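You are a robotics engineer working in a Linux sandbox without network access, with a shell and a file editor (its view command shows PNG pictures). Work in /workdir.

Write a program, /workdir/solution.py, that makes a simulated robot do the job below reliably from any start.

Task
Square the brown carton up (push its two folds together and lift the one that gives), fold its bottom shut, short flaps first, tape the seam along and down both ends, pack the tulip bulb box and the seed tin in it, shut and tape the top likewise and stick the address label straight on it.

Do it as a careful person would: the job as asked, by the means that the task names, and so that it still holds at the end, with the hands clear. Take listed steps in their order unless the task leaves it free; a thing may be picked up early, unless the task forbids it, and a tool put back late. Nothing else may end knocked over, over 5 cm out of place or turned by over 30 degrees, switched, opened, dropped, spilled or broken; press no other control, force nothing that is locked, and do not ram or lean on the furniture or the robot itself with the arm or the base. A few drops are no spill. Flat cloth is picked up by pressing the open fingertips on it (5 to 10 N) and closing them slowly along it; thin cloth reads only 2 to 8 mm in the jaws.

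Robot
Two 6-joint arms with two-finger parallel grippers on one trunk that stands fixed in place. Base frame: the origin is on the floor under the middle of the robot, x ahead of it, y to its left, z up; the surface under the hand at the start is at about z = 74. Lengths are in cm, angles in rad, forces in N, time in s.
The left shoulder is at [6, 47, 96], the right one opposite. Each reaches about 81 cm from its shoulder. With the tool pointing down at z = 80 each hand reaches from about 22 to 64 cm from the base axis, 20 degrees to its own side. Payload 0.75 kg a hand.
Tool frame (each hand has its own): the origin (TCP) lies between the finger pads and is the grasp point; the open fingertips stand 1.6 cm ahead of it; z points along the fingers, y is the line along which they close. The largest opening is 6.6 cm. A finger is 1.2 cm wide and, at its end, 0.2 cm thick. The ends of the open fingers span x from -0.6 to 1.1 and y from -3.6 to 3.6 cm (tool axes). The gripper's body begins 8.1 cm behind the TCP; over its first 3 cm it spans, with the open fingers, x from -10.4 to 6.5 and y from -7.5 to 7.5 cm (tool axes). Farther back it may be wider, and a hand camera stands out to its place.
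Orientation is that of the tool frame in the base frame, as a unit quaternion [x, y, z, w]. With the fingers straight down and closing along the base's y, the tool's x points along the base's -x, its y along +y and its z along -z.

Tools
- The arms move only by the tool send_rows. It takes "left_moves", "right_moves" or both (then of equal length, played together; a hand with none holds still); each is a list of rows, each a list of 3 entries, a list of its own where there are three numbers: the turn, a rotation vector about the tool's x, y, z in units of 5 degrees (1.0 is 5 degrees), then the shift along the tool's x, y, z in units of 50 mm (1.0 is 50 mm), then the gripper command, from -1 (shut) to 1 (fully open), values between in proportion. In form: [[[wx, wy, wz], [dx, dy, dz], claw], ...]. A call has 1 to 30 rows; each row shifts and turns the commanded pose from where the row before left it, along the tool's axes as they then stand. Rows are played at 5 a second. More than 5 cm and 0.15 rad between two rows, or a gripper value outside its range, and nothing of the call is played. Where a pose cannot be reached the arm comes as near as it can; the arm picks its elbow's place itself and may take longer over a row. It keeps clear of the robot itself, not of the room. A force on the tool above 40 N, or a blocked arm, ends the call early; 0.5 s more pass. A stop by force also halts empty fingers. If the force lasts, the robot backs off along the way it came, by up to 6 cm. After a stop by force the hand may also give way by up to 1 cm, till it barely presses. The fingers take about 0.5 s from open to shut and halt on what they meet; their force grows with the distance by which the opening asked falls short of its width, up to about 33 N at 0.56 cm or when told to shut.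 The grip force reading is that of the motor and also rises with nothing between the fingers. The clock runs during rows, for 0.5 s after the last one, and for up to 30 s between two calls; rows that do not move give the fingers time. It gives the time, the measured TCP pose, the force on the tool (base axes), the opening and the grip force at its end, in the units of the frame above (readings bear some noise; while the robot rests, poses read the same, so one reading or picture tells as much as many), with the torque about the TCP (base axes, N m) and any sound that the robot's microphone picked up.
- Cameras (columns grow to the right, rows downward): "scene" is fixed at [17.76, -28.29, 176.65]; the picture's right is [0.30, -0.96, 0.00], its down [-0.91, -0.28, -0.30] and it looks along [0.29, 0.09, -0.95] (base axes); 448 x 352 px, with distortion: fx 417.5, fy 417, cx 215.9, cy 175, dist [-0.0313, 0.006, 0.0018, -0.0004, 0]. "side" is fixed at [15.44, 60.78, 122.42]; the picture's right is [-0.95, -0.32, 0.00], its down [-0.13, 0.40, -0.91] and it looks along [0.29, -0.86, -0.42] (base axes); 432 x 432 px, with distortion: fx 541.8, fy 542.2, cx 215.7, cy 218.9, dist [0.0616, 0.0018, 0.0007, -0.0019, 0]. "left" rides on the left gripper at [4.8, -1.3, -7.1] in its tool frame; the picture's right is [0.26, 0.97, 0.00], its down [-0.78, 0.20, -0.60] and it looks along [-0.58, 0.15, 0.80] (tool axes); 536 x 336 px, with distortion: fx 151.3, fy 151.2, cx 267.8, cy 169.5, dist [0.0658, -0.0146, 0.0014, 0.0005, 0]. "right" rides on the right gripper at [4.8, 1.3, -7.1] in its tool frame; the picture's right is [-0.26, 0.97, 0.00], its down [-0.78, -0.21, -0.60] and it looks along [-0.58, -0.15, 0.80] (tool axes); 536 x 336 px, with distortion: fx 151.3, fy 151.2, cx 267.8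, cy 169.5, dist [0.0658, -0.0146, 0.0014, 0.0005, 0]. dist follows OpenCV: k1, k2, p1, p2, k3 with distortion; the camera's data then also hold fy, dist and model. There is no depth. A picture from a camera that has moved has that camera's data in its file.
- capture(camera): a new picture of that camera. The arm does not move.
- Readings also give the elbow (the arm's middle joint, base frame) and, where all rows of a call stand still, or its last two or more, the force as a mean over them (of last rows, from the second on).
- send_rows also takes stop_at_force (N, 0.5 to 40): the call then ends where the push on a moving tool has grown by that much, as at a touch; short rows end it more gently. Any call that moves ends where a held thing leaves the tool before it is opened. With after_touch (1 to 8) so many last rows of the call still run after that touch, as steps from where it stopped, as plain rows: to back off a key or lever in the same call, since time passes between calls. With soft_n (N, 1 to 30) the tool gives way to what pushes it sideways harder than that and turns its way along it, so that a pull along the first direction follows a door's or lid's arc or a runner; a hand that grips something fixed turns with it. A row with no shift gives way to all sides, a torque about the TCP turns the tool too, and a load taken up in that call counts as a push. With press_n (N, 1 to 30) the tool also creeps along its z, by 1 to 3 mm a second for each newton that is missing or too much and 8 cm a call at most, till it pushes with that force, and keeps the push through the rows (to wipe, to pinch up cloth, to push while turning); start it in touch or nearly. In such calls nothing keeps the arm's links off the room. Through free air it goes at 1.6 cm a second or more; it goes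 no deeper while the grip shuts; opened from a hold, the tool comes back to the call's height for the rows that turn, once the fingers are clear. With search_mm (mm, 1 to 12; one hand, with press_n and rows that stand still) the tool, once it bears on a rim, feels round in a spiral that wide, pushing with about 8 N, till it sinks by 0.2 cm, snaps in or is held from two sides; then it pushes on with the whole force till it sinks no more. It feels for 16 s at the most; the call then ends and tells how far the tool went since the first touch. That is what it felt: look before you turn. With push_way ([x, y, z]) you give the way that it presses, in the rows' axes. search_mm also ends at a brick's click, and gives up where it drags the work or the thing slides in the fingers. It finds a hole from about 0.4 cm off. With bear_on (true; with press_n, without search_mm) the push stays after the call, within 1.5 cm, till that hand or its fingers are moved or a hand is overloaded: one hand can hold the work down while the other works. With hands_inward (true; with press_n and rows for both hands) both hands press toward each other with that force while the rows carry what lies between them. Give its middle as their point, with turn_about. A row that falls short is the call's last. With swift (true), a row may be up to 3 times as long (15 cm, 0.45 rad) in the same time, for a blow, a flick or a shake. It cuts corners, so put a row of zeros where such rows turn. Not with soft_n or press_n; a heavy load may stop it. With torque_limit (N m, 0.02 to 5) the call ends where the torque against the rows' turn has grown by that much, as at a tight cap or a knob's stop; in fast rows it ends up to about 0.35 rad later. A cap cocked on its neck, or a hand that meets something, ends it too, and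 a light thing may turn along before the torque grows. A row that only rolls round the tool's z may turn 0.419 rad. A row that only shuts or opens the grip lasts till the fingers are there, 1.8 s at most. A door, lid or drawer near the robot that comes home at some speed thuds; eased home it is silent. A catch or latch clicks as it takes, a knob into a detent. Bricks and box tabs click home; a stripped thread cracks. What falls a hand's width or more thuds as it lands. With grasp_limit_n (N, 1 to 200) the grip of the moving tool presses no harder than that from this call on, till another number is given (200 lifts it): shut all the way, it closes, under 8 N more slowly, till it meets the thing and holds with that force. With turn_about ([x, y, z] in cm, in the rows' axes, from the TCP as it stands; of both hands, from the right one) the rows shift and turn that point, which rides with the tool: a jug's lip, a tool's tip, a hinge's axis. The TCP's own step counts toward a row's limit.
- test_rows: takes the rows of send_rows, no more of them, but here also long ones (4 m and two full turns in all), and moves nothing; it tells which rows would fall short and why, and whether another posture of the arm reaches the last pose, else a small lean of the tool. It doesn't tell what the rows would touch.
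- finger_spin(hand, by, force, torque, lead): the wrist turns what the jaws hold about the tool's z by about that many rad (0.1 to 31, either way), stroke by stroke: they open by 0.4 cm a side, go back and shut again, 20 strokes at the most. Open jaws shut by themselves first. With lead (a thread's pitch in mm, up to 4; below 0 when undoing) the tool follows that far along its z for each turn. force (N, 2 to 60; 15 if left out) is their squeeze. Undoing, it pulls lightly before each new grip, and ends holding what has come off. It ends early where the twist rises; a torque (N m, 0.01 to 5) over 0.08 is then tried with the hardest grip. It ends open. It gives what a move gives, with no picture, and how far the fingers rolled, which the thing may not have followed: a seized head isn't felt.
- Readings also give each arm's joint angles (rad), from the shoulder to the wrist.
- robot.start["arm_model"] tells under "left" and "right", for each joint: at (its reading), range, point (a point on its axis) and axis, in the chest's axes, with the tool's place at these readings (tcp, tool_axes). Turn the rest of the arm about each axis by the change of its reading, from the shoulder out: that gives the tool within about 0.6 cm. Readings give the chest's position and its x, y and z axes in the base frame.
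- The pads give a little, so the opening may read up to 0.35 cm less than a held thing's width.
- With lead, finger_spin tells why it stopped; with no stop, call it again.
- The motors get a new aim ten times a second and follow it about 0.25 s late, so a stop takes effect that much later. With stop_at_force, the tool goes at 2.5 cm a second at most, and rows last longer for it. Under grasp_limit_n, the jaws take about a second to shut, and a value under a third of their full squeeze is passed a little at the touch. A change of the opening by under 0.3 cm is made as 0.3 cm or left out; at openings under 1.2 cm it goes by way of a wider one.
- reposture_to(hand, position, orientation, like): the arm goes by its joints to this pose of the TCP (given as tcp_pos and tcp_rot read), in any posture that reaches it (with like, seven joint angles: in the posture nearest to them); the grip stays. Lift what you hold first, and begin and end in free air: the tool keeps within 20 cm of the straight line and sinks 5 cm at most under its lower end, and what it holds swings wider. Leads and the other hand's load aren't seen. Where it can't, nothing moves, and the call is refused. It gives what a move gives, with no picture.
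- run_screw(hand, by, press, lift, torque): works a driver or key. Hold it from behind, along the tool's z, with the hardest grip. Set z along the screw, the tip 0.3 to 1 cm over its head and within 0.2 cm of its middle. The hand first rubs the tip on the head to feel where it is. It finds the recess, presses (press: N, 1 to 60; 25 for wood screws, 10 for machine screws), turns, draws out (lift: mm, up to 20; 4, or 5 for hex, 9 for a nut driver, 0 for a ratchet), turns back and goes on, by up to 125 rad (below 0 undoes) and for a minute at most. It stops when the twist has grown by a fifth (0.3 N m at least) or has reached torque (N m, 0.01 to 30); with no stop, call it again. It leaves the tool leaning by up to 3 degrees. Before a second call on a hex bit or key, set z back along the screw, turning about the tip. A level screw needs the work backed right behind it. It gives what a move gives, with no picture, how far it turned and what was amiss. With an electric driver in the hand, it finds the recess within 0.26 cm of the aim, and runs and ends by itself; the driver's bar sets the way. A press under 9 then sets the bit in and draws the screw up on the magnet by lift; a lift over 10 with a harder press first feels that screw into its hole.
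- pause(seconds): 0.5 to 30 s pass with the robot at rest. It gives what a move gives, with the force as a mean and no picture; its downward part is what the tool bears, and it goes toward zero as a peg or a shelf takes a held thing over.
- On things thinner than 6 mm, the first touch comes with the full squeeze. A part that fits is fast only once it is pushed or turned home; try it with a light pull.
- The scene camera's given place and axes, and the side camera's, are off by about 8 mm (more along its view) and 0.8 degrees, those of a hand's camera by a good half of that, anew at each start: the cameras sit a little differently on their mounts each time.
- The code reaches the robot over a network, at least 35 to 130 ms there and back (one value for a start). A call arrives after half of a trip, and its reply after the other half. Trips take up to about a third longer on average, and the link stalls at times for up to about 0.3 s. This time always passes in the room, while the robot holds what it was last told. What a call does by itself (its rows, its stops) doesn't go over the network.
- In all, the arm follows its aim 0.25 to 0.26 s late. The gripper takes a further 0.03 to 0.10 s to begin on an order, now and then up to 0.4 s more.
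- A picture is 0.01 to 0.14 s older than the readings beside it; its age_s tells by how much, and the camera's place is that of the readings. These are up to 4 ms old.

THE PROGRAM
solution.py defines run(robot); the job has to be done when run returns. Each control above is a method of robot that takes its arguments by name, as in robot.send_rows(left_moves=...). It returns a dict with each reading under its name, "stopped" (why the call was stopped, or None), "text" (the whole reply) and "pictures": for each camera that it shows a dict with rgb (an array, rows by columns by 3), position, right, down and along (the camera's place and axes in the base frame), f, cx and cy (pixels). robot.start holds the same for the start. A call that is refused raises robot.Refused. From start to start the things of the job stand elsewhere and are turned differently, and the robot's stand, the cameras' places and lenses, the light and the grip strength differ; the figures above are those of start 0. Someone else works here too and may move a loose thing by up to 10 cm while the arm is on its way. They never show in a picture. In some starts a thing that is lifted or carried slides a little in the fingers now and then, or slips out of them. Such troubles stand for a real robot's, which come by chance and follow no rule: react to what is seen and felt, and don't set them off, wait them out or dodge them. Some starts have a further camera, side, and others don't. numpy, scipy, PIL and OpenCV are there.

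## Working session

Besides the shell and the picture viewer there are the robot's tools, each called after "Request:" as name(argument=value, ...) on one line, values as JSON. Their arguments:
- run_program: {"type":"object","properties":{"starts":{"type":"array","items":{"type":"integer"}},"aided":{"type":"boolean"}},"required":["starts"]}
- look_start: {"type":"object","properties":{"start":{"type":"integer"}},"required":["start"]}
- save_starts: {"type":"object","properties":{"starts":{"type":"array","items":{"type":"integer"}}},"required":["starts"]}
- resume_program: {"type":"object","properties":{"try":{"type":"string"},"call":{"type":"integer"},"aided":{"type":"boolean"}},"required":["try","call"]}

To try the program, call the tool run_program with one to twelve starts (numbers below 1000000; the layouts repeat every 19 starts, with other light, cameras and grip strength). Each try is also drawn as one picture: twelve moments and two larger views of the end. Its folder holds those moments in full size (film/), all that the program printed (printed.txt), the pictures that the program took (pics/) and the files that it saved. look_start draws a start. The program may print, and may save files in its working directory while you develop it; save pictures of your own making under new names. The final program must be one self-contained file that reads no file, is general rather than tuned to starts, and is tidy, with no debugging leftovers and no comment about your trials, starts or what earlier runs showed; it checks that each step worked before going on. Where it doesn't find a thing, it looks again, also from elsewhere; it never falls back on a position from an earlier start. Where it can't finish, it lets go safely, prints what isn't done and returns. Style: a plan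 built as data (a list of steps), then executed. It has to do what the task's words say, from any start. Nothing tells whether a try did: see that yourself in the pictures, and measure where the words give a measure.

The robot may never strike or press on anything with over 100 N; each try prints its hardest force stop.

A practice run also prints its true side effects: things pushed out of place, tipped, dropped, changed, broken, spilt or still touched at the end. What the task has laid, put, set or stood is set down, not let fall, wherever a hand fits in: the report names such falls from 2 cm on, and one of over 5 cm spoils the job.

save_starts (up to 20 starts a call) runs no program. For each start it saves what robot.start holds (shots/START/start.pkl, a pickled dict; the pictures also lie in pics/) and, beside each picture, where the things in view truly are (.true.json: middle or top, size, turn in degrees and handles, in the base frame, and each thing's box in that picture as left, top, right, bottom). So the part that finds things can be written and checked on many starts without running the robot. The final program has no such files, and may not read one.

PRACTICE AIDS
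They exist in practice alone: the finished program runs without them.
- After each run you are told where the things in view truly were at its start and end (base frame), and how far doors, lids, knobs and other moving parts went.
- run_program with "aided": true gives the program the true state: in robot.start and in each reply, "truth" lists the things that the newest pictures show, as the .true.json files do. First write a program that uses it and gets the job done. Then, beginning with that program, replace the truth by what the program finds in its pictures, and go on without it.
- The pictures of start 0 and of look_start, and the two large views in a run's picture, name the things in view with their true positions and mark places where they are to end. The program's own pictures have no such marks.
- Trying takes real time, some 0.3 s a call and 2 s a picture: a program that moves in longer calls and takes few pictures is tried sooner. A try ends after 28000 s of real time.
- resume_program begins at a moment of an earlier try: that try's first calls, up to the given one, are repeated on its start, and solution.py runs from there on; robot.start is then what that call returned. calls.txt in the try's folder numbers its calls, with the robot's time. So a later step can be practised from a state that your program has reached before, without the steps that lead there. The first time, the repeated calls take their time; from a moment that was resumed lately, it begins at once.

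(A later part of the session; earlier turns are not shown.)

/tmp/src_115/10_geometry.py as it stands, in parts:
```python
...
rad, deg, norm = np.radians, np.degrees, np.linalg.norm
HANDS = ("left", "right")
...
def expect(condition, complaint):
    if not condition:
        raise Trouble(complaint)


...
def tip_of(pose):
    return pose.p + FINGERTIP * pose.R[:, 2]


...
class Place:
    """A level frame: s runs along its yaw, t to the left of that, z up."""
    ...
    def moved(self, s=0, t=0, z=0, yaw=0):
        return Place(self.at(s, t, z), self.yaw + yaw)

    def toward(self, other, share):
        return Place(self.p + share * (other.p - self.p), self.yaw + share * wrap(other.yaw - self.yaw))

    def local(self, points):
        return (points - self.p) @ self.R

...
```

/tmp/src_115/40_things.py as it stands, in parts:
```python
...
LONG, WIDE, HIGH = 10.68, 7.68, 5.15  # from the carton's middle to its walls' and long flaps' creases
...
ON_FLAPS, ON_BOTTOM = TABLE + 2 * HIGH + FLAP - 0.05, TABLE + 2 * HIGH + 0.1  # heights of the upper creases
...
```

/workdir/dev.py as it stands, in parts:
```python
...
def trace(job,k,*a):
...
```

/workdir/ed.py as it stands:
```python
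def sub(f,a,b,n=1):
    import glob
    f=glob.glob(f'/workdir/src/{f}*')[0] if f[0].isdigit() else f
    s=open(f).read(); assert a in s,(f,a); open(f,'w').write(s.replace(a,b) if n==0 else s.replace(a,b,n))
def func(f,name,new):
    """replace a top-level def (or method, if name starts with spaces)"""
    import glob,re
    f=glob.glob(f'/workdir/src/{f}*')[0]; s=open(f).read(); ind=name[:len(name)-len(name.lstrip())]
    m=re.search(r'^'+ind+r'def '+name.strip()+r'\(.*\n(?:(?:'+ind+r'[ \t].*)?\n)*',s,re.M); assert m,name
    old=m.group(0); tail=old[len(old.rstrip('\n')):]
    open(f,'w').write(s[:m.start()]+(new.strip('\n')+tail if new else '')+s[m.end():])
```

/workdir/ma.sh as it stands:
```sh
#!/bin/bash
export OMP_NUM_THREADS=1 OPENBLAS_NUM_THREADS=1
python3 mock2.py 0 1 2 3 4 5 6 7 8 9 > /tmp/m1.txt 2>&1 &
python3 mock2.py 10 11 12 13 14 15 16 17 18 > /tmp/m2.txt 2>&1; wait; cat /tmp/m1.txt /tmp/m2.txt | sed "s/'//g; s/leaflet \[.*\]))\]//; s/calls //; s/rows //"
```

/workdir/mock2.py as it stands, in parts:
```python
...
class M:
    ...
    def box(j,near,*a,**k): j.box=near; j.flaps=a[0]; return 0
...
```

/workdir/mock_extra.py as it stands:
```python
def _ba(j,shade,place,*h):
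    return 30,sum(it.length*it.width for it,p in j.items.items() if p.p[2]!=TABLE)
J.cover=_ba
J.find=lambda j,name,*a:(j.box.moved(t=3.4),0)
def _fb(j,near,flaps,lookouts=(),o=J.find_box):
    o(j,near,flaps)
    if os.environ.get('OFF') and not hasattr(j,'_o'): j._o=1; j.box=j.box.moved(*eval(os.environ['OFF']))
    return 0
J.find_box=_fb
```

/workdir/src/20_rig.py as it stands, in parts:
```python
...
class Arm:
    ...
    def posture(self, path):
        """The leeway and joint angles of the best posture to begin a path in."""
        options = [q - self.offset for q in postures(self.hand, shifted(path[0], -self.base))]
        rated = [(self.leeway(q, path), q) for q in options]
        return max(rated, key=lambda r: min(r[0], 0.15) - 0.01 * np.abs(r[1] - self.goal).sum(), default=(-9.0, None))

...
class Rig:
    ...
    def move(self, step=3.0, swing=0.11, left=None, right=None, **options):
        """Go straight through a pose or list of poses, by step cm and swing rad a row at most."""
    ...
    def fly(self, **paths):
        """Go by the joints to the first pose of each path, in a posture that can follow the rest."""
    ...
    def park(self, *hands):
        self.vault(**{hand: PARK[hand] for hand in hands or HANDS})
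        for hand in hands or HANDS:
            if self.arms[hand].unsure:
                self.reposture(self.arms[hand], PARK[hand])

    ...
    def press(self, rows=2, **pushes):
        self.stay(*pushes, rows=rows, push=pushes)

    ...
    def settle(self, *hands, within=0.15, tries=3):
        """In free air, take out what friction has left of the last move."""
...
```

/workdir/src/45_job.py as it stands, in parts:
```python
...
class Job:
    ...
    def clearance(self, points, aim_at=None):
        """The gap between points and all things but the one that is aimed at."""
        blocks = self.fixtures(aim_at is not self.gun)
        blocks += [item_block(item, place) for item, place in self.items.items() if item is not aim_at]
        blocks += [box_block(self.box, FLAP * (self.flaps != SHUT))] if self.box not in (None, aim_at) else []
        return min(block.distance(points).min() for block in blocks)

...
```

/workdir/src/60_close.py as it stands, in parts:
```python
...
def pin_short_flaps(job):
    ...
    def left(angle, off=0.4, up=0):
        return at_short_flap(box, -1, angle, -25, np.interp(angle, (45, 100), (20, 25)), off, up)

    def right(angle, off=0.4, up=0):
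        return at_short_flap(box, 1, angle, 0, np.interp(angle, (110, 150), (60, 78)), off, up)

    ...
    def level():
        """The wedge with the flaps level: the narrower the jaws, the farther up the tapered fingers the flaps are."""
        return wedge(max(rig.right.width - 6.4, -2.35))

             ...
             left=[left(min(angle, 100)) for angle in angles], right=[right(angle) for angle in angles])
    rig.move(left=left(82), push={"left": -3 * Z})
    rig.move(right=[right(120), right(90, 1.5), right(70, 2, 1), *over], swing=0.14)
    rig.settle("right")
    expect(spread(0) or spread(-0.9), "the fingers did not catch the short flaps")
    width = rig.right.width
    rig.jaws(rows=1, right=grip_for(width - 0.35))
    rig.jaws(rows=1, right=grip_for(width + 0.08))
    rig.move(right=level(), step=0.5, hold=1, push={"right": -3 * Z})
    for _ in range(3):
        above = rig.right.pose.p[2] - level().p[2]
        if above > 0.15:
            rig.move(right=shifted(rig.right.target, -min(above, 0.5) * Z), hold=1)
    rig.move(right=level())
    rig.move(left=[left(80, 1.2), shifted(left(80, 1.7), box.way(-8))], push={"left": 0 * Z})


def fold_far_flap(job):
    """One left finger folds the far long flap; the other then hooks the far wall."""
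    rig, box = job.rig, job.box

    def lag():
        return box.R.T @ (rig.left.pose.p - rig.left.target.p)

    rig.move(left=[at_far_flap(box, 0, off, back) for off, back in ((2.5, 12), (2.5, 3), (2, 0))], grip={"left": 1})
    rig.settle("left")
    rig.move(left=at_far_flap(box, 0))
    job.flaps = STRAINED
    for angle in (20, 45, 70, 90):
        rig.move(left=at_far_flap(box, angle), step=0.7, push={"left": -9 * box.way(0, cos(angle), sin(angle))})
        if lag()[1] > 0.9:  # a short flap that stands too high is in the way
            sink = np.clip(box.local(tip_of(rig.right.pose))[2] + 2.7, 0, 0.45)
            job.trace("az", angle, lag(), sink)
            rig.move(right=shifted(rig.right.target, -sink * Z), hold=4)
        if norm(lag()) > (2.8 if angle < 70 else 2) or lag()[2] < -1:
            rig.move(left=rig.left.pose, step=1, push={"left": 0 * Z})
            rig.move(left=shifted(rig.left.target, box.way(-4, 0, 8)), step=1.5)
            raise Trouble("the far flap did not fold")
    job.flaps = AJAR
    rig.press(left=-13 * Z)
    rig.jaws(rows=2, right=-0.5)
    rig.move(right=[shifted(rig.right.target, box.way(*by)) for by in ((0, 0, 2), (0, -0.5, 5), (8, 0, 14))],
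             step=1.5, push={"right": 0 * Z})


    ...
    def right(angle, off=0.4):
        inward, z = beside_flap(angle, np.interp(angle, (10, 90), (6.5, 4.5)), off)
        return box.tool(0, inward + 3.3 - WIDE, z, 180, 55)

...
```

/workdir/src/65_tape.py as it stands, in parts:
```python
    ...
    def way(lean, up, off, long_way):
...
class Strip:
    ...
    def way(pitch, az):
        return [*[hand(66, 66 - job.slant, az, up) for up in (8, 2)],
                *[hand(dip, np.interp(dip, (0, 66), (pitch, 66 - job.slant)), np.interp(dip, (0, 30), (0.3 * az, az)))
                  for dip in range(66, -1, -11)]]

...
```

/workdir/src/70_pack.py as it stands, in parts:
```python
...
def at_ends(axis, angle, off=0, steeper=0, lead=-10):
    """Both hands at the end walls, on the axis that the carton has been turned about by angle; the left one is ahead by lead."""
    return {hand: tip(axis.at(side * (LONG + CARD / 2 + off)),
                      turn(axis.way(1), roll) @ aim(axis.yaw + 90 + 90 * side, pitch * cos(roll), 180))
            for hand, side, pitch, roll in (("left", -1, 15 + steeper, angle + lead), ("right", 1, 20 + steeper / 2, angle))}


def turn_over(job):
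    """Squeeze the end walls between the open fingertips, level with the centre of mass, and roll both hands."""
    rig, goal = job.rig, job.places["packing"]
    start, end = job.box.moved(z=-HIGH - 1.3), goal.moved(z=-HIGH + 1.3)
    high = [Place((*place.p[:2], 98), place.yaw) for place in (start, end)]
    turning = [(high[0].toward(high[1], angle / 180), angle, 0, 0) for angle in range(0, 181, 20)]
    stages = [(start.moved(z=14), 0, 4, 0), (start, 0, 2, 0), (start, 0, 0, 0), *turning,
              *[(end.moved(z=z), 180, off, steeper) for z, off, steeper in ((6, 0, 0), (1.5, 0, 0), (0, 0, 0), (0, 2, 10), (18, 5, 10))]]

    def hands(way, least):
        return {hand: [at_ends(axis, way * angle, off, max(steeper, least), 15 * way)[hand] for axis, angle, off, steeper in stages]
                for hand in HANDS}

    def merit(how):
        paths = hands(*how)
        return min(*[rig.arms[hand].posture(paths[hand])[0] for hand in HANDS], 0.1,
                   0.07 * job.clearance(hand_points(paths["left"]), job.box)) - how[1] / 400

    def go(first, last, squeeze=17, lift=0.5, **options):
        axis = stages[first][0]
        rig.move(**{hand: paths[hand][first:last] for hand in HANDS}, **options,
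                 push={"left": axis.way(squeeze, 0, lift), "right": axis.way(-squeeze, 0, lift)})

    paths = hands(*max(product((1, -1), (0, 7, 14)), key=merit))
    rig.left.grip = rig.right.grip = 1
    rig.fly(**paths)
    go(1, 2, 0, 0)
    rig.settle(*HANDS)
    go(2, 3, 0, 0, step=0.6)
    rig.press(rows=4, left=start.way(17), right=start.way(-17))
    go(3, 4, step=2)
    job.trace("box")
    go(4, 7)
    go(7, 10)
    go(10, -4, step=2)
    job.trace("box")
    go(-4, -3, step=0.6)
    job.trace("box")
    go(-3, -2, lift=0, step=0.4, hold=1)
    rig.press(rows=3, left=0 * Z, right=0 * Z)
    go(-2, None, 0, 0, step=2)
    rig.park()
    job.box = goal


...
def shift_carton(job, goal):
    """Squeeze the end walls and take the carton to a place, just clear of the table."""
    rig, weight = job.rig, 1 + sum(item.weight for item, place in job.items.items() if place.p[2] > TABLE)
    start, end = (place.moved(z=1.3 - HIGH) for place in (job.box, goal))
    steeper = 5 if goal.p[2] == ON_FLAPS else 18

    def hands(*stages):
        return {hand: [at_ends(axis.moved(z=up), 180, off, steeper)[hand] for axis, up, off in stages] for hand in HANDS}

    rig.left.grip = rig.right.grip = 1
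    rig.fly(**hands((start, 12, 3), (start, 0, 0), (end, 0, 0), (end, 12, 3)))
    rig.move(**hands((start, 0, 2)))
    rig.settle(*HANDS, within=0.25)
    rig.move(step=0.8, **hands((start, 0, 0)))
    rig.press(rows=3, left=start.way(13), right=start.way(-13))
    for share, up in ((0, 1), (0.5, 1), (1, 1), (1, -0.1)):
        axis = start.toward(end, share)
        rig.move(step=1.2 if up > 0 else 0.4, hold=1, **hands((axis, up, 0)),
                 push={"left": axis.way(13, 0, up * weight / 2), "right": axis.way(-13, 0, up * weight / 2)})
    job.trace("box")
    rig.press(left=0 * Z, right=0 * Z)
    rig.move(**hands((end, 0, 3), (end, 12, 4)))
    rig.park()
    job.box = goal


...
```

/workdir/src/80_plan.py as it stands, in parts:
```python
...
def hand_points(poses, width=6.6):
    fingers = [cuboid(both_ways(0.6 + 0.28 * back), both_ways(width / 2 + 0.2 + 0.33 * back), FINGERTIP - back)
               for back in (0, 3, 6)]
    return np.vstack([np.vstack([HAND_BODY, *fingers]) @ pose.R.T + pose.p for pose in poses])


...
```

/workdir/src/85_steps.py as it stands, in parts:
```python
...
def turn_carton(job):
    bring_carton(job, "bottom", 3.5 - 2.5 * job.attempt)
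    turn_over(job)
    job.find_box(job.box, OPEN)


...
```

```bash
cd /workdir && cat > /tmp/ed1.py <<'E'
from ed import *
sub('60',"max(rig.right.width - 6.4, -2.35)","max(rig.right.width - 6.55, -2.45)")
sub('60','push={"right": -3 * Z})\n    for _','push={"right": -4 * Z})\n    for _')
sub('60',"sink = np.clip(box.local(tip_of(rig.right.pose))[2] + 2.7, 0, 0.45)","sink = np.clip(box.local(tip_of(rig.right.pose))[2] - max(rig.right.width - 7, -2.7), 0, 0.45)")
func('70','turn_over','''def turn_over(job):
    """Squeeze the end walls between the open fingertips, level with the centre of mass, and roll both hands."""
    rig, goal = job.rig, job.places["packing"]
    start, end = job.box.moved(z=-HIGH - 1.3), goal.moved(z=-HIGH + 1.3)
    high = [Place((*place.p[:2], 98), place.yaw) for place in (start, end)]
    turning = [(high[0].toward(high[1], angle / 180), angle, 0, 0) for angle in range(0, 181, 20)]
    stages = [(start.moved(z=14), 0, 4, 0), (start, 0, 2, 0), (start, 0, 0, 0), *turning,
              *[(end.moved(z=z), 180, off, steeper) for z, off, steeper in ((6, 0, 0), (1.5, 0, 0), (0, 0, 0), (0, 2, 10), (18, 5, 10))]]

    def hands(way):
        return {hand: [at_ends(axis, way * angle, *more, 15 * way)[hand] for axis, angle, *more in stages] for hand in HANDS}

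    def merit(paths):
        job.trace("az", [rig.arms[hand].posture(paths[hand])[0] for hand in HANDS], job.clearance(hand_points(paths["left"]), job.box), job.clearance(hand_points(paths["right"]), job.box))
        return min(*[rig.arms[hand].posture(paths[hand])[0] for hand in HANDS], 0.07 * job.clearance(hand_points(paths["left"]), job.box))

    def go(first, last, squeeze=17, lift=0.5, **options):
        axis = stages[first][0]
        rig.move(**{hand: paths[hand][first:last] for hand in HANDS}, **options,
                 push={"left": axis.way(squeeze, 0, lift), "right": axis.way(-squeeze, 0, lift)})
        expect(norm(tip_of(rig.left.pose) - tip_of(rig.right.pose)) > 2 * LONG - 2, "the carton slid out of the hands")

    paths = max(map(hands, (1, -1)), key=merit)
    rig.left.grip = rig.right.grip = 1
    rig.fly(**paths)
    go(1, 2, 0, 0)
    rig.settle(*HANDS)
    go(2, 3, 0, 0, step=0.6)
    rig.press(rows=4, left=start.way(17), right=start.way(-17))
    go(3, 4, step=2)
    job.trace("box")
    go(4, 7)
    go(7, 10)
    go(10, -4, step=2)
    job.trace("box")
    go(-4, -3, step=0.6)
    go(-3, -2, lift=0, step=0.4, hold=1)
    rig.press(rows=3, left=0 * Z, right=0 * Z)
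    go(-2, None, 0, 0, step=2)
    rig.park()
    job.box = goal
''')
sub('70',"steeper = 5 if goal.p[2] == ON_FLAPS else 18","steeper = 0 if goal.p[2] == ON_FLAPS else 18")
E
PYTHONPATH=. python3 /tmp/ed1.py; cat mk.py; grep -n '"az"' -B2 -A3 mock_extra.py dev.py | head -40; cat mock2.py | head -60
```

```text
# mk.py EXP [N... | RUN:CK] : build solution.py from src/*.py + dev.py + EXP; dry-run it
import sys,glob,base64,subprocess,os
s=''.join(open(f).read() for f in sorted(glob.glob('src/[0-8]*.py')))+open('dev.py').read(); a=sys.argv[2:]
if a and ':' in a[0]:
    r,c=a[0].split(':'); d=(glob.glob(f'runs/{r}') or glob.glob(f'runs/{int(r):03d}_*'))[0]
    s+=f"SAVED={base64.b64encode(open(f'{d}/ck_{c}.bin','rb').read())!r}\n"
    print(os.path.basename(d),[l for l in open(d+'/log.txt') if f'== {c} ' in l][-1:]); a=[str(int(d.split('start')[-1])%19)]
open('solution.py','w').write(s+open(sys.argv[1]).read())
if a: subprocess.run(['python3','mock2.py',*a])
import sys,pickle,json,numpy as np,os,io,contextlib,traceback,glob,time
os.environ['MOCK']='1'
ns={'__name__':'sol'}; exec(compile(open('solution.py').read(),'solution.py','exec'),ns); globals().update({k:v for k,v in ns.items() if not k.startswith('__')})
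from scipy.spatial import cKDTree
def blk(x,y,z): return np.stack(np.meshgrid(*[np.linspace(a,b,int((b-a)/1.5)+2) for a,b in (x,y,z)]),-1).reshape(-1,3)
BODY=np.vstack([blk((-1.3,1.3),(-7.5,7.5),(-9.8,-7.5)),blk((-10.6,-2),(-2.3,2.3),(-14,-10)),blk((2,5.3),(-2,2),(-9.3,-7.2)),blk((6.4,6.5),(-2,2),(-8.4,-8.3)),blk((-2.5,2.5),(-3,3),(-22,-10))])
def cloud(h,q,w):
    P,J=chain(h,q); f=np.array([[x*(0.6+0.28*min(d,7)),y*(w/2+k*(0.2+0.33*min(d,6))),1.6-d] for d in range(10) for x in (-1,0,1) for y in (-1,1) for k in (0,1)])
    arm=[p+d for p in np.linspace(J[2][0],J[4][0],12) for d in 2.5*np.vstack([np.eye(3),-np.eye(3)])]
    return np.vstack([np.vstack([BODY,f])@P.R.T+P.p,arm])
def where(): return [f.name+':'+str(f.lineno) for f in traceback.extract_stack() if f.filename=='solution.py' and f.lineno>L0 and f.lineno<L1][-1:]
src=open('solution.py').read().split('\n'); L0=[i for i,l in enumerate(src) if 'squaring the carton' in l][0]; L1=[i for i,l in enumerate(src) if 'development harness' in l][0]
class M:
    class Refused(Exception): pass
    job=None; step=0
    def __init__(s,a):
        s.start=pickle.load(open(f'shots/{a}/start.pkl','rb')); T={}
        for f in sorted(glob.glob(f'shots/{a}/pics/*.true.json')): T.update({t['name']:t for t in json.load(open(f))['things']})
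        s.load(s.start,T); s.n=0; s.near={}; s.m=9; s.rows=0; s.T=T
    def load(s,last,truth,sent=None):
        s.l=dict(last); s.l.pop('pictures',0); s.l.pop('truth',0); s.l.update(stopped=None,text='',right_finger_force=float(os.environ.get('G',32))); s.truth=list(truth.values()); s.start['truth']=s.truth
        s.q={h:np.delete(s.l[h+'_joint angles'],2)*JOINT_SIGN[h] for h in HANDS}; s.p=sent or {h:forward(h,s.q[h]) for h in HANDS}
    def warn(s,what,d):
        w=where(); k=f"{s.step}.{w[0].split(':')[0] if w else ''} {what}"; s.near[k]=round(min(float(d),s.near.get(k,9)),2 if 'room' in what else 1)
    def send_rows(s,**k):
        for i in range(max(len(k.get(h+'_moves',[])) for h in HANDS)):
          C={}
          for h in HANDS:
            for w,d,g in k.get(h+'_moves',[])[i:i+1]:
                assert norm(d)<=1.0001 and norm(w)*rad(5)<=0.1501 and abs(g)<=1,(w,d,g)
                p,R=s.p[h]; s.p[h]=Pose(p+R@np.array(d)*5,R@rot(np.array(w)*rad(5))); q=inverse(h,s.p[h],s.q[h]); s.rows+=1
                if np.abs(q-s.q[h]).max()>0.45: s.warn(h[0]+' jump room',-np.abs(q-s.q[h]).max())
                s.q[h]=q
                if room(q)<0.02: s.warn(h[0]+' room'+str(np.argmin(np.r_[np.minimum(q-JOINT_LOW,JOINT_HIGH-q),abs(q[4])-0.1])),room(q))
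                s.l[h+'_gripper_width']=min(max(3.3*(g+1),s.floor(h)),4.4 if 'pin_short' in str(where()) or 'spread' in str(where()) else 9)
                j=s.job
                if j and j.label and j.gun and j.leaflet is not None:
                    C[h]=c=cloud(h,s.q[h],s.l[h+'_gripper_width']); c[:,2]+=max(0,74-c[:,2].min()); B={'stand':[STAND],'leaflet':j.leaflet}; w=(where() or [''])[0].split(':')[0]
                    if h=='right' and j.rig.right.lever.any(): g=np.vstack([drum(12.4,2.5,(-2.5,2.5),5.5),drum(23.45,-3.27,(-2.6,2.6),1.25)]); c=np.vstack([c,(g@j.held.R.T+j.held.p)@s.p[h].R.T+s.p[h].p])
                    if w!='take_label': B['feeder']=feeder_blocks(j.label)
                    else: B['feeder']=feeder_blocks(j.label)[:1]; B['box']=[Block(j.box,both_ways(LONG+0.2),both_ways(WIDE+0.2),(-11,0.3))]
                    if w not in('take_gun','return_gun') and j.held is None: B['gun']=gun_blocks(j.gun)
                    if w!='carry': B.update({it.name[:3]:[item_block(it,p)] for it,p in j.items.items() if p.p[2]==TABLE})
                    for n,bs in B.items():
                        d=min([b.distance(c).min() for b in bs]+[9])
                        if d<(0.7 if w!='take_label' or n!='feeder' else -0.2):
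                            s.warn(h[0]+' '+n,d)
                            if os.environ.get('D'): i=np.argmin(np.min([b.distance(c) for b in bs],0)); print(s.step,h,n,round(d,1),c[i].round(1),((c[i]-s.p[h].p)@s.p[h].R).round(1),s.p[h].p.round(1),file=sys.stderr)
            s.l[h+'_joint angles']=list(np.insert(s.q[h]*JOINT_SIGN[h],2,0))
          if norm(s.p['left'].p-s.p['right'].p)<30:
            A,B=[C[h] if h in C else cloud(h,s.q[h],s.l[h+'_gripper_width']) for h in HANDS]; d=cKDTree(A).query(B,distance_upper_bound=3)[0].min()
            if d<1.0: s.warn('hands',d)
        for h in HANDS: s.l[h+'_joint angles']=list(np.insert(s.q[h]*JOINT_SIGN[h],2,0))
        s.n+=1; return dict(s.l,text='heard: rip, snap' if 'roll' in (where() or [''])[0] else '')
    def floor(s,h):
        w=[f.name for f in traceback.extract_stack()]; return 5.3 if 'carry' in w else 2.2 if h=='right' and ('take_gun' in w or 'tape_seam' in w or 'return_gun' in w) else 0
    def reposture_to(s,hand,position,orientation,like):
        s.p[hand]=Pose(np.array(position),Rotation.from_quat(orientation).as_matrix()); s.q[hand]=np.delete(like,2)*JOINT_SIGN[hand]; return s.send_rows()
    def capture(s,camera): return {'pictures':s.start['pictures'],'truth':s.truth}
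    def pause(s,seconds): return dict(s.l)
```

```bash
cd /workdir && sed -n '60,200p' mock2.py; cat mock_extra.py; cat dev.py; cat e.py
```

```text
    def pause(s,seconds): return dict(s.l)
if not os.environ.get('FF'): ns['STIFFNESS']=STIFFNESS*1e3; ns['SAG']=0*SAG; ns['FRICTION']=0*FRICTION
def ideal(m):
    T=m.T; J=ns['Job']
    def lying(j):
        if j.flat is None:
            n='brown carton left wall' if 'brown carton left wall' in T else 'brown carton back wall'; t=T[n]; yaw=azimuth(vec(*t['axis']))+90
            j.flat=Place(vec(*t['centre'][:2],TABLE)-(7.68 if 'left' in n else 26)*heading(yaw),wrap(yaw)); j.angle=2
    def item(j,it): t=T[it.name]; return j.items.setdefault(it,Place((*t['centre'][:2],TABLE),t['yaw']))
    def label(j): l=T['address label']; j.label=Place(l['centre'],l['yaw']+90)
    G=json.load(open('guns.json'))
    def gun(j): g=G[str(A)]; j.gun=Place((*g[:2],GUN_LEVEL),g[2])
    J.find_lying_carton=lying; J.find_item=item; J.find_label=label; J.find_gun=gun; J.confirm_item=lambda j,it:0; J.find_gun_in_hand=lambda j:0
    def box(j,near,*a,**k): j.box=near; j.flaps=a[0]; return 0
    J.find_box=box; ns['PLAN'][0]=ns['PLAN'][0]._replace(action=lambda j:j.rig.park())
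    if os.path.exists('mock_extra.py'): exec(open('mock_extra.py').read(),{**globals(),'J':J})
for A in sys.argv[1:]:
    m=M(A); ideal(m); o=io.StringIO(); t0=time.time()
    try:
        with contextlib.redirect_stdout(o): ns['run'](m)
        print(A,'calls',m.n,'rows',m.rows,f'{time.time()-t0:.0f}s',m.near,*[l for l in o.getvalue().split('\n') if l.startswith(('Trouble','GAVE'))or os.environ.get('P') and l.startswith(('   places','   az','   pinch'))],sep=' ')
    except Exception as e:
        print(A,o.getvalue()[-300:]); print(''.join(traceback.format_exception(e)[2:])[-900:])
    if os.environ.get('V'): print(o.getvalue())
def _ba(j,shade,place,*h):
    return 30,sum(it.length*it.width for it,p in j.items.items() if p.p[2]!=TABLE)
J.cover=_ba
J.find=lambda j,name,*a:(j.box.moved(t=3.4),0)
def _fb(j,near,flaps,lookouts=(),o=J.find_box):
    o(j,near,flaps)
    if os.environ.get('OFF') and not hasattr(j,'_o'): j._o=1; j.box=j.box.moved(*eval(os.environ['OFF']))
    return 0
J.find_box=_fb
# ---------------- development harness (not part of the final program)
import warnings; warnings.simplefilter("ignore")
import os,pickle,base64,zlib,time,traceback,io
np.set_printoptions(suppress=True,precision=2,linewidth=200)
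_print=print
MOCK=bool(os.environ.get('MOCK')); TRACE=set(); LOG=[]
def log(*a,end='\n'): LOG.append(' '.join(map(str,a))+end); MOCK and _print(*a,end=end)
def flush():
    if not MOCK: open('log.txt','w').write(''.join(LOG))
class Proxy:
    def __init__(s,robot,n=0): s.r=robot; s.n=n; s.start=robot.start; s.Refused=robot.Refused; s.truth={}; s.all={}; s.t=0; s.pics=0; s.note(robot.start)
    def note(s,r):
        if isinstance(r.get('truth'),list) and r['truth']: s.truth={t['name']:t for t in r['truth']}; s.all.update(s.truth)
        if 'left_tcp_pos' in r: s.last=r; s.t=r.get('t',0)
    def __getattr__(s,k):
        if k.startswith('__') or k=='r': raise AttributeError(k)
        def f(**kw):
            s.n+=1
            try: r=getattr(s.r,k)(**kw)
            except s.Refused as e: log('  REFUSED',s.n,k,kw.get('hand'),np.round(s.last[kw['hand']+'_joint angles'],2) if 'hand' in kw else '',np.round(kw.get('like',0),2),e); raise
            s.note(r); s.pics+=k=='capture'
            ex=[l[:200] for l in r.get('text','').split('\n') if l.strip() and 'stops so far' not in l and not l.startswith(('t:','left_','right_','left joints','right joints','chest ','truth','picture'))] if k!='capture' else []
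            if ex and not MOCK: log('  [',s.n,ex,']') if 'heard' not in ex[0] or len(ex)>1 else log(ex[0][7:].upper(),end=' ')
            return r
        return f
    def __getstate__(s): return {'n':s.n,'all':s.all,'last':{k:v for k,v in s.last.items() if k!='pictures'}}
Eyes.__getstate__=lambda s:{**s.__dict__,'latest':{}}
class _P(pickle.Pickler):
    def persistent_id(s,o):
        if isinstance(o,(type,type(log))) and globals().get(o.__name__) is o and o.__module__==__name__: return o.__name__
class _U(pickle.Unpickler):
    def persistent_load(s,n): return globals()[n]
def ck(job,name):
    if not MOCK: f=io.BytesIO(); _P(f).dump(job); open(f'ck_{name}.bin','wb').write(zlib.compress(f.getvalue()))
    log(f'== {name} call {job.rig.robot.n} t {job.rig.robot.t:.0f}'); flush()
def restore(robot):
    job=_U(io.BytesIO(zlib.decompress(base64.b64decode(SAVED)))).load(); old=job.rig.robot.__dict__
    if MOCK: robot.load(old['last'],old['all'],{h:a.sent for h,a in job.rig.arms.items()})
    job.rig.robot=Proxy(robot,old['n']); job.rig.robot.all={**old['all'],**job.rig.robot.all}; job.rig.robot.last=old['last']; job.rig.heard=''; job.__dict__.setdefault('holding',False); job.places.setdefault('gun',job.gun); [a.__dict__.setdefault('unsure',False) for a in job.rig.arms.values()]; return job
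def show(job,*hands,tag=''):
    for h in hands:
        a=job.rig.arms[h]; p,t=a.pose,a.target
        log(f' {tag}{h[0]} tip',tip_of(t).round(1),'err',(tip_of(p)-tip_of(t)).round(2),deg(rotvec(p.R@t.R.T)).round(1),'F',a.force.round(0),'w',a.width)
def tbox(T):
    T={k[13:]:v for k,v in T.items() if k.startswith('brown carton')}
    ax=lambda **S:unit(sum(s*vec(*T[n.replace('_',' ')]['axis']) for n,s in S.items() if n.replace('_',' ') in T))
    a=ax(left_wall=-1,right_wall=-1,back_wall=-1)
    e=ax(front_bottom_flap=-1,back_bottom_flap=1,front_top_flap=1,back_top_flap=-1)
    u=ax(left_bottom_flap=1,right_bottom_flap=-1,left_top_flap=-1,right_top_flap=1)
    c=np.mean([vec(*T[n]['centre'])+d for n,d in (('left wall',10.68*e),('right wall',-10.68*e),('back wall',-7.68*u),('',7.68*u)) if n in T],0)
    e=unit(e-a*(a@e)); return c,np.column_stack([e,a,np.cross(e,a)]),deg(np.arccos(e@u))
def describe(T):
    s=' '.join(f"{n[13:].replace(' wall','W').replace(' bottom flap','B').replace(' top flap','T')}={t['now']:.0f}" for n,t in sorted(T.items()) if "now" in t and (abs(t["now"])>2.5 or "wall" in n) and n[13:] not in ("back wall","right wall"))
    try: c,R,th=tbox(T); s+=f" c={c.round(1)} yaw={wrap(azimuth(R[:,0])+90,180)-90:.0f} ez={R[2,0]:.2f} a={R[:,1].round(2)}"
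    except Exception: pass
    return s
def state(job,*cams,tag=''):
    r=job.rig.robot; T={}
    for c in cams or ('scene',): r.truth={}; r.capture(camera=c); T.update(r.truth)
    r.truth=T; log('   ',tag,describe(T)); return T
def gun_pose(job,cam='right'):
    r=job.rig.robot
    if cam: r.capture(camera=cam)
    g=r.all['red tape gun']; P=job.rig.right.pose; h=vec(*g['handles'][0]); d=vec(*g['centre'])-h
    w=unit(np.cross(d,P.R[:,1])); u=turn(w,-deg(np.arctan2(1.8,9.35)))@unit(d); G=np.column_stack([u,np.cross(w,u),w]); return Pose(P.R.T@(h-P.p),P.R.T@G)
pl=lambda p:f"({p.p[0]:.1f},{p.p[1]:.1f},{p.yaw:.0f})"
def report(job,name,place,extras,match,picture):
    r=job.rig.robot; T=r.truth; s=f"   see {name} {pl(place) if place else ''} {np.round(extras,1) if len(extras) else ''} m={match:.2f} #{r.n}"
    try:
        if name=='held': h=gun_pose(job,None); s+=f" true {deg(np.arctan2(h.R[0,0],h.R[2,0])):.1f} {(h.R.T@h.p).round(1)} roller err {(held_pose(*extras).p+held_pose(*extras).R@ROLLER-h.p-h.R@ROLLER).round(1)}"
        elif 'carton' in name:
            s+=' | '+describe(T); w=T['brown carton']
            if name[0]=='l': s+=f" front err {(place.at(LONG)-w['centre'])[:2].round(1)} {wrap(place.yaw-w['yaw'],90):.1f}"
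            else: l=place.local(vec(*w['centre'])); s+=f" wall {l.round(1)} {wrap(place.yaw-w['yaw'],180):.1f}"
        else:
            t=T[{'label':'address label','tape gun':'red tape gun'}.get(name,name)]; c=t['handles'][0] if name=='tape gun' else t['centre']
            s+=f" err {(place.p-c)[:2].round(1)} {wrap(place.yaw-t['yaw'],90):.0f}"
    except Exception as e: pass
    log(s)
Job.report=report
def trace(job,k,*a):
    arm=job.rig.right; box=job.box; r=job.rig.robot
    if k=='step':
        if a[0]>FIRST: ck(job,str(a[0])); globals()['FIRST']=a[0]
        log('##',a[0],PLAN[a[0]].what)
        if MOCK: r.r.step=a[0]
        return
    if k=='places': log('   places',{n:pl(p) for n,p in job.places.items()},'from',pl(job.flat),'leaflet',[(pl(b.place),b.half.round()) for b in job.leaflet[:1]]); return
    if k in('misfit','floor','az','pinch'): log('  ',k,*[np.round(x,1 if k!='misfit' else 0) for x in a]); return
    if MOCK: return
    if k=='hands': show(job,*HANDS); return
    aided=bool(r.all) and k in TRACE
    if k=='roller':
        f=lambda P:box.local(P.p+P.R@arm.lever).round(1); s=''
        if aided: h=gun_pose(job); P=arm.pose; G=box.R.T@P.R@h.R; s=f"true {box.local(P.p+P.R@(h.p+h.R@ROLLER)).round(1)} lean {deg(np.arctan2(G[0,0],-G[2,0])):.0f}"
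        log('  ',f(arm.target),f(arm.pose),(box.R.T@arm.force).round(),arm.width,s,'Mz',round(-100*arm.pose.R[:,2]@r.last['right_moment']))
        if 'slide' in TRACE:
            L=job.rig.left; r.truth={}; r.capture(camera='scene'); T=r.truth; s=''
            try: c,R,th=tbox(T); s=f"box {box.local(c).round(1)} yaw {wrap(azimuth(R[:,0])-box.yaw,180):.0f} ez {R[2,0]:.2f} "+' '.join(f"{n[13]}{n.split()[-2][0].upper()}{t['now']:.0f}" for n,t in sorted(T.items()) if 'flap' in n and 'now' in t)
            except Exception: pass
            log('        L',box.local(tip_of(L.pose)).round(1),(box.R.T@L.force).round(),s)
            job.rolls=getattr(job,'rolls',0)+1
            if job.rolls==globals().get('ROLLS'): raise KeyError('enough')
        return
    if k=='item': show(job,'left')
    if not aided: return
    if k in('box','tube'): show(job,*HANDS); state(job,'scene')
    if k=='label': r.capture(camera='scene'); l=r.all['address label']; log('   label',box.local(vec(*l['centre'])).round(1),round(wrap(l['yaw']+90-box.yaw)),l['tilt'],l['foot_top_z'])
    if k=='item': r.capture(camera='left'); t=r.all[a[0].name]; log('    item',t['centre'],t['yaw'],t['tilt'],box and box.local(vec(*t['centre'])).round(1))
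    if k=='gun': r.capture(camera='right'); g=r.all['red tape gun']; log('  gun',g['handles'][0],g['yaw'],g['tilt'],g['foot_top_z']); show(job,'right')
Job.trace=trace

def go(robot,first=0,last=99,job=None):
    global print
    job=job or (restore(robot) if 'SAVED' in globals() else Job(Proxy(robot))); globals()['JOB']=job
    if MOCK: robot.job=job
    def print(*a): log(*a); MOCK or _print(*a)
    try:
        globals()['FIRST']=first
        n=carry_out(job,PLAN[:last],first)
        if n<len(PLAN[:last]): print('GAVE UP at',n)
        else: ck(job,str(n))
    except Exception as e:
        if MOCK: raise
        print('CRASH',repr(e)[:200]); log(traceback.format_exc())
    flush(); return job
DATA=[]
def _note(s,r,hands,o=Rig.note):
    if not MOCK and not r['stopped']:
        for h in hands:
            a=s.arms[h]; q=np.delete(r[h+'_joint angles'],2)*JOINT_SIGN[h]; c=inverse(h,a.sent,q)
            if c is not None: DATA.append(np.r_[FIRST,s.robot.n,h=='right',q,c,a.goal,r[h+'_ft_force'],r[h+'_moment'],a.push,a.lever,a.weight*a.centre])
    return o(s,r,hands)
Rig.note=_note
_flush=flush
def flush():
    _flush()
    if not MOCK: np.save('data.npy',np.array(DATA))
def trace_both(job,tag):
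    b=job.box; r=job.rig.robot; r.truth={}; r.capture(camera='scene'); T=r.truth; s=''
    try: c,R,th=tbox(T); s=f"box {b.local(c).round(1)} yaw {wrap(azimuth(R[:,0])-b.yaw,180):.0f} tilt {deg(b.R.T@R[:,1])[:2].round()} th {th:.0f} "+' '.join(f"{n[13]}{n.split()[-2][0].upper()}{t['now']:.0f}" for n,t in sorted(T.items()) if 'flap' in n and 'now' in t and abs(t['now'])>2)
    except Exception: pass
    log(tag,*[f"{b.local(tip_of(a.pose)).round(1)} F{(-b.R.T@a.force).round()}" for a in job.rig.arms.values()],job.rig.right.width,job.rig.right.squeeze,s)
TRACE={'tube','box','gun','label','roller'}
def run(robot):
    go(robot)
```

```bash
cd /workdir && sed -i "s/log('  ',k,\*\[np.round(x,1 if k!='misfit' else 0) for x in a\])/log('  ',k,*[np.round(x,{'misfit':0,'az':2}.get(k,1)) for x in a])/" dev.py && python3 mk.py e.py && P=1 ./ma.sh | sed 's/places {gun: ([^)]*), flat: ([^)]*),//; s/pinch [^a]*az/az/; s/  */ /g' | cut -c1-420
```

```text
0 427 3048 16s {7.stand_carton r stand: 0.5, 25.take_label l box: -0.1} bottom: (38.7,-12.0,-61), packing: (37.3,-3.0,-66), top: (39.3,-10.6,-60)} from (43.9,-11.9,-95) az 3.3 az 6.37 az [0.22 0.34] 2.03 8.14 az [ 0.24 -0.06] 2.7 8.14 az 2.74 az 3.06 az [0. 0. 0.] 0.0 az [-40 12] 1.63 1.0 3.73
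1 444 3186 16s {7.stand_carton r stand: 0.6, 25.take_label l room5: 0.01, 26.stick_label l room5: 0.01} bottom: (37.7,-12.6,-62), packing: (37.3,-3.0,-66), top: (39.3,-10.6,-60)} from (45.0,-11.3,-90) az 5.81 az 4.18 az [0.22 0.34] 1.76 8.97 az [ 0.24 -0.04] 2.1 8.97 az 2.71 az 2.23 az [ 2.9 -0.78 0. ] -30.0 az [-20 12] 3.6 3.51 0.37
2 426 3028 16s {25.take_label l box: 0.4} bottom: (34.1,-13.3,-69), packing: (30.9,-6.5,-85), top: (32.8,-10.6,-77)} from (36.6,-9.6,-80) az 3.7 az 4.24 az [0.13 0.16] 0.7 2.39 az [0.31 0.13] 1.36 2.39 az 2.6 az 4.34 az [0. 0. 0.] 0.0 az [-40 12] 1.17 1.0 3.43
3 428 3050 15s {7.stand_carton r stand: 0.5} bottom: (37.2,-11.7,-62), packing: (37.3,-3.0,-66), top: (37.8,-10.3,-65)} from (50.8,-5.4,-101) az 3.92 az 7.97 az [0.22 0.34] 1.29 0.87 az [ 0.24 -0.03] 1.14 0.87 az 6.45 az 5.96 az [0. 0. 0.] 0.0 az [-20 12] 0.0 0.0 5.22
4 413 2958 15s {7.stand_carton r stand: 0.5, 14.go r gun: 0.4} bottom: (37.2,-11.7,-62), packing: (37.3,-3.0,-66), top: (39.3,-10.6,-60)} from (38.0,1.2,-96) az 4.47 az 4.7 az [0.22 0.34] 1.29 0.87 az [ 0.24 -0.03] 1.02 0.87 az 5.92 az 4.08 az [0. 0. 0.] 0.0 az [-20 12] 0.0 0.0 4.56
5 444 3149 15s {7.stand_carton r stand: 0.5, 25.take_label l box: 0.2, 26.stick_label l room5: 0.0} bottom: (37.2,-11.7,-62), packing: (37.3,-3.0,-66), top: (37.8,-10.3,-65)} from (37.6,-10.1,-83) az 3.7 az 4.7 az [0.22 0.34] 1.29 8.08 az [ 0.24 -0.03] 1.63 8.08 az 6.8 az 7.87 az [ 8.97 -0.78 0. ] -10.0 az [-20 12] 2.38 1.21 1.61
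6 428 3017 15s {7.stand_carton r stand: 0.3} bottom: (37.2,-11.7,-62), packing: (34.6,-4.6,-73), top: (39.3,-10.6,-60)} from (35.0,-10.4,-82) az 3.7 az 2.63 az [0.24 0.43] 1.29 6.63 az [0.24 0. ] 1.63 6.63 az 6.5 az 2.24 az [0. 0. 0.] 0.0 az [-20 20] 1.0 1.0 4.56
7 428 3062 14s {} bottom: (38.2,-11.2,-61), packing: (37.3,-3.0,-66), top: (39.3,-10.6,-60)} from (35.4,0.1,-88) az 0.97 az 3.64 az [0.22 0.34] 2.0 2.19 az [ 0.24 -0.04] 2.22 2.19 az 2.21 az 7.79 az [0. 0. 0.] 0.0 az [-20 12] 0.0 0.0 4.56
8 428 3026 15s {7.stand_carton r stand: 0.5} bottom: (37.2,-11.7,-62), packing: (34.6,-4.6,-73), top: (36.8,-10.8,-66)} from (37.2,-9.5,-81) az 4.07 az 5.02 az [0.24 0.43] 1.29 7.88 az [0.24 0. ] 1.63 7.88 az 6.11 az 5.96 az [0. 0. 0.] 0.0 az [-30 12] 0.5 0.5 4.59
9 414 2990 16s {7.stand_carton r stand: 0.7} bottom: (37.2,-11.7,-62), packing: (37.3,-3.0,-66), top: (39.3,-10.6,-60)} from (36.6,-2.6,-85) az 5.73 az 5.45 az [0.22 0.34] 1.29 5.83 az [ 0.24 -0.03] 1.63 5.83 az 3.7 az 9.79 az [0. 0. 0.] 0.0 az [-20 12] 0.0 0.0 4.56
10 429 3079 16s {} bottom: (37.2,-11.7,-62), packing: (37.3,-3.0,-66), top: (39.3,-10.6,-60)} from (28.0,-3.5,-74) az 3.98 az 3.98 az [0.22 0.34] 1.29 0.87 az [ 0.24 -0.03] 1.19 0.87 az 7.01 az 4.2 az [0. 0. 0.] 0.0 az [-20 12] 0.0 0.0 4.56
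11 445 3144 16s {2.carry l feeder: -0.1} bottom: (34.1,-13.3,-69), packing: (32.8,-5.6,-79), top: (32.8,-10.6,-77)} from (35.0,-16.3,-90) az -0.08 az 3.63 az [0.13 0.32] 0.7 7.37 az [0.31 0.1 ] 1.72 7.37 az 0.97 az 7.52 az [ 9. -0. 0.] 0.0 az [-20 12] 0.0 0.0 1.57
12 427 3011 16s {} bottom: (37.2,-11.7,-62), packing: (34.6,-4.6,-73), top: (37.8,-10.3,-65)} from (47.8,4.7,-100) az 2.96 az 3.79 az [0.24 0.43] 1.29 6.39 az [0.24 0. ] 1.63 6.39 az 5.48 az 2.24 az [0. 0. 0.] 0.0 az [-20 20] 1.0 1.0 5.22
13 430 3054 16s {6.overbend_carton l feeder: 0.2, 10.shift_hold l room1: 0.01, 10.shift_hold l room2: 0.01, 12.shift_hold l room2: 0.01, 12.shift_hold l room1: 0.01, 25.take_label l box: 0.6} bottom: (30.9,-14.7,-76), packing: (28.7,-6.4,-87), top: (30.2,-12.8,-80)} from (30.0,-11.3,-90) az 1.38 az 1.76 az [-0.09 0.06] 0.51 4.37 az [0.38 0.2 ] 1.95 4.37 az 2.56 az 11.97 az [0. 0. 0.] 0.0 az [-20 20] 1.4 1.0 4.83
14 428 3084 15s {7.stand_carton r stand: 0.3} bottom: (37.7,-12.6,-62), packing: (34.6,-4.6,-73), top: (36.8,-10.8,-66)} from (32.2,-17.8,-61) az 5.17 az 7.5 az [0.24 0.41] 1.76 4.91 az [ 0.24 -0.01] 2.1 4.91 az 0.94 az 3.44 az [0. 0. 0.] 0.0 az [-30 12] 0.59 0.5 4.59
15 426 3111 15s {} bottom: (37.2,-11.7,-62), packing: (37.3,-3.0,-66), top: (37.8,-10.3,-65)} from (45.3,-1.1,-109) az 4.72 az 5.8 az [0.22 0.34] 1.29 1.81 az [ 0.24 -0.03] 1.02 1.81 az 9.3 az 4.08 az [0. 0. 0.] 0.0 az [-20 12] 0.0 0.0 5.22
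16 397 2987 14s {14.go l stand: 0.6, 14.turn_over l stand: 0.6} bottom: (38.7,-12.0,-61), packing: (39.0,-1.9,-60), top: (39.3,-10.6,-60)} from (45.0,-6.3,-90) az 2.09 az [0.2 0.21] 0.74 7.69 az [ 0.24 -0.09] 2.3 7.69 az 1.55 az 3.87 az [0. 0. 0.] 0.0 az [-20 12] 0.1 0.0 4.56
17 428 3013 15s {6.overbend_carton l feeder: 0.1, 14.go l feeder: -0.1, 14.turn_over l feeder: 0.0, 17.shift_carton l feeder: 0.2, 25.take_label l stand: 0.0} bottom: (36.6,-13.1,-63), packing: (27.9,-9.9,-89), top: (36.3,-10.0,-70)} from (25.8,-2.5,-66) az 3.11 az 1.5 az [ 0.24 -0.03] 0.81 2.89 az [0.24 0.06] 0.05 2.89 az 3.64 az 2.16 az [0. 0. 0.] 0.0 az [-10 28] 4.3 4.3 4.57
18 430 3119 15s {7.stand_carton r stand: 0.5} bottom: (37.2,-11.7,-62), packing: (37.3,-3.0,-66), top: (39.3,-10.6,-60)} from (45.9,-3.1,-91) az 6.5 az [0.22 0.34] 1.29 1.1 az [ 0.24 -0.03] 1.63 1.1 az 3.7 az 7.03 az [ 4.92 -0.87 0. ] -20.0 az [-20 12] 0.05 0.05 0.81
```

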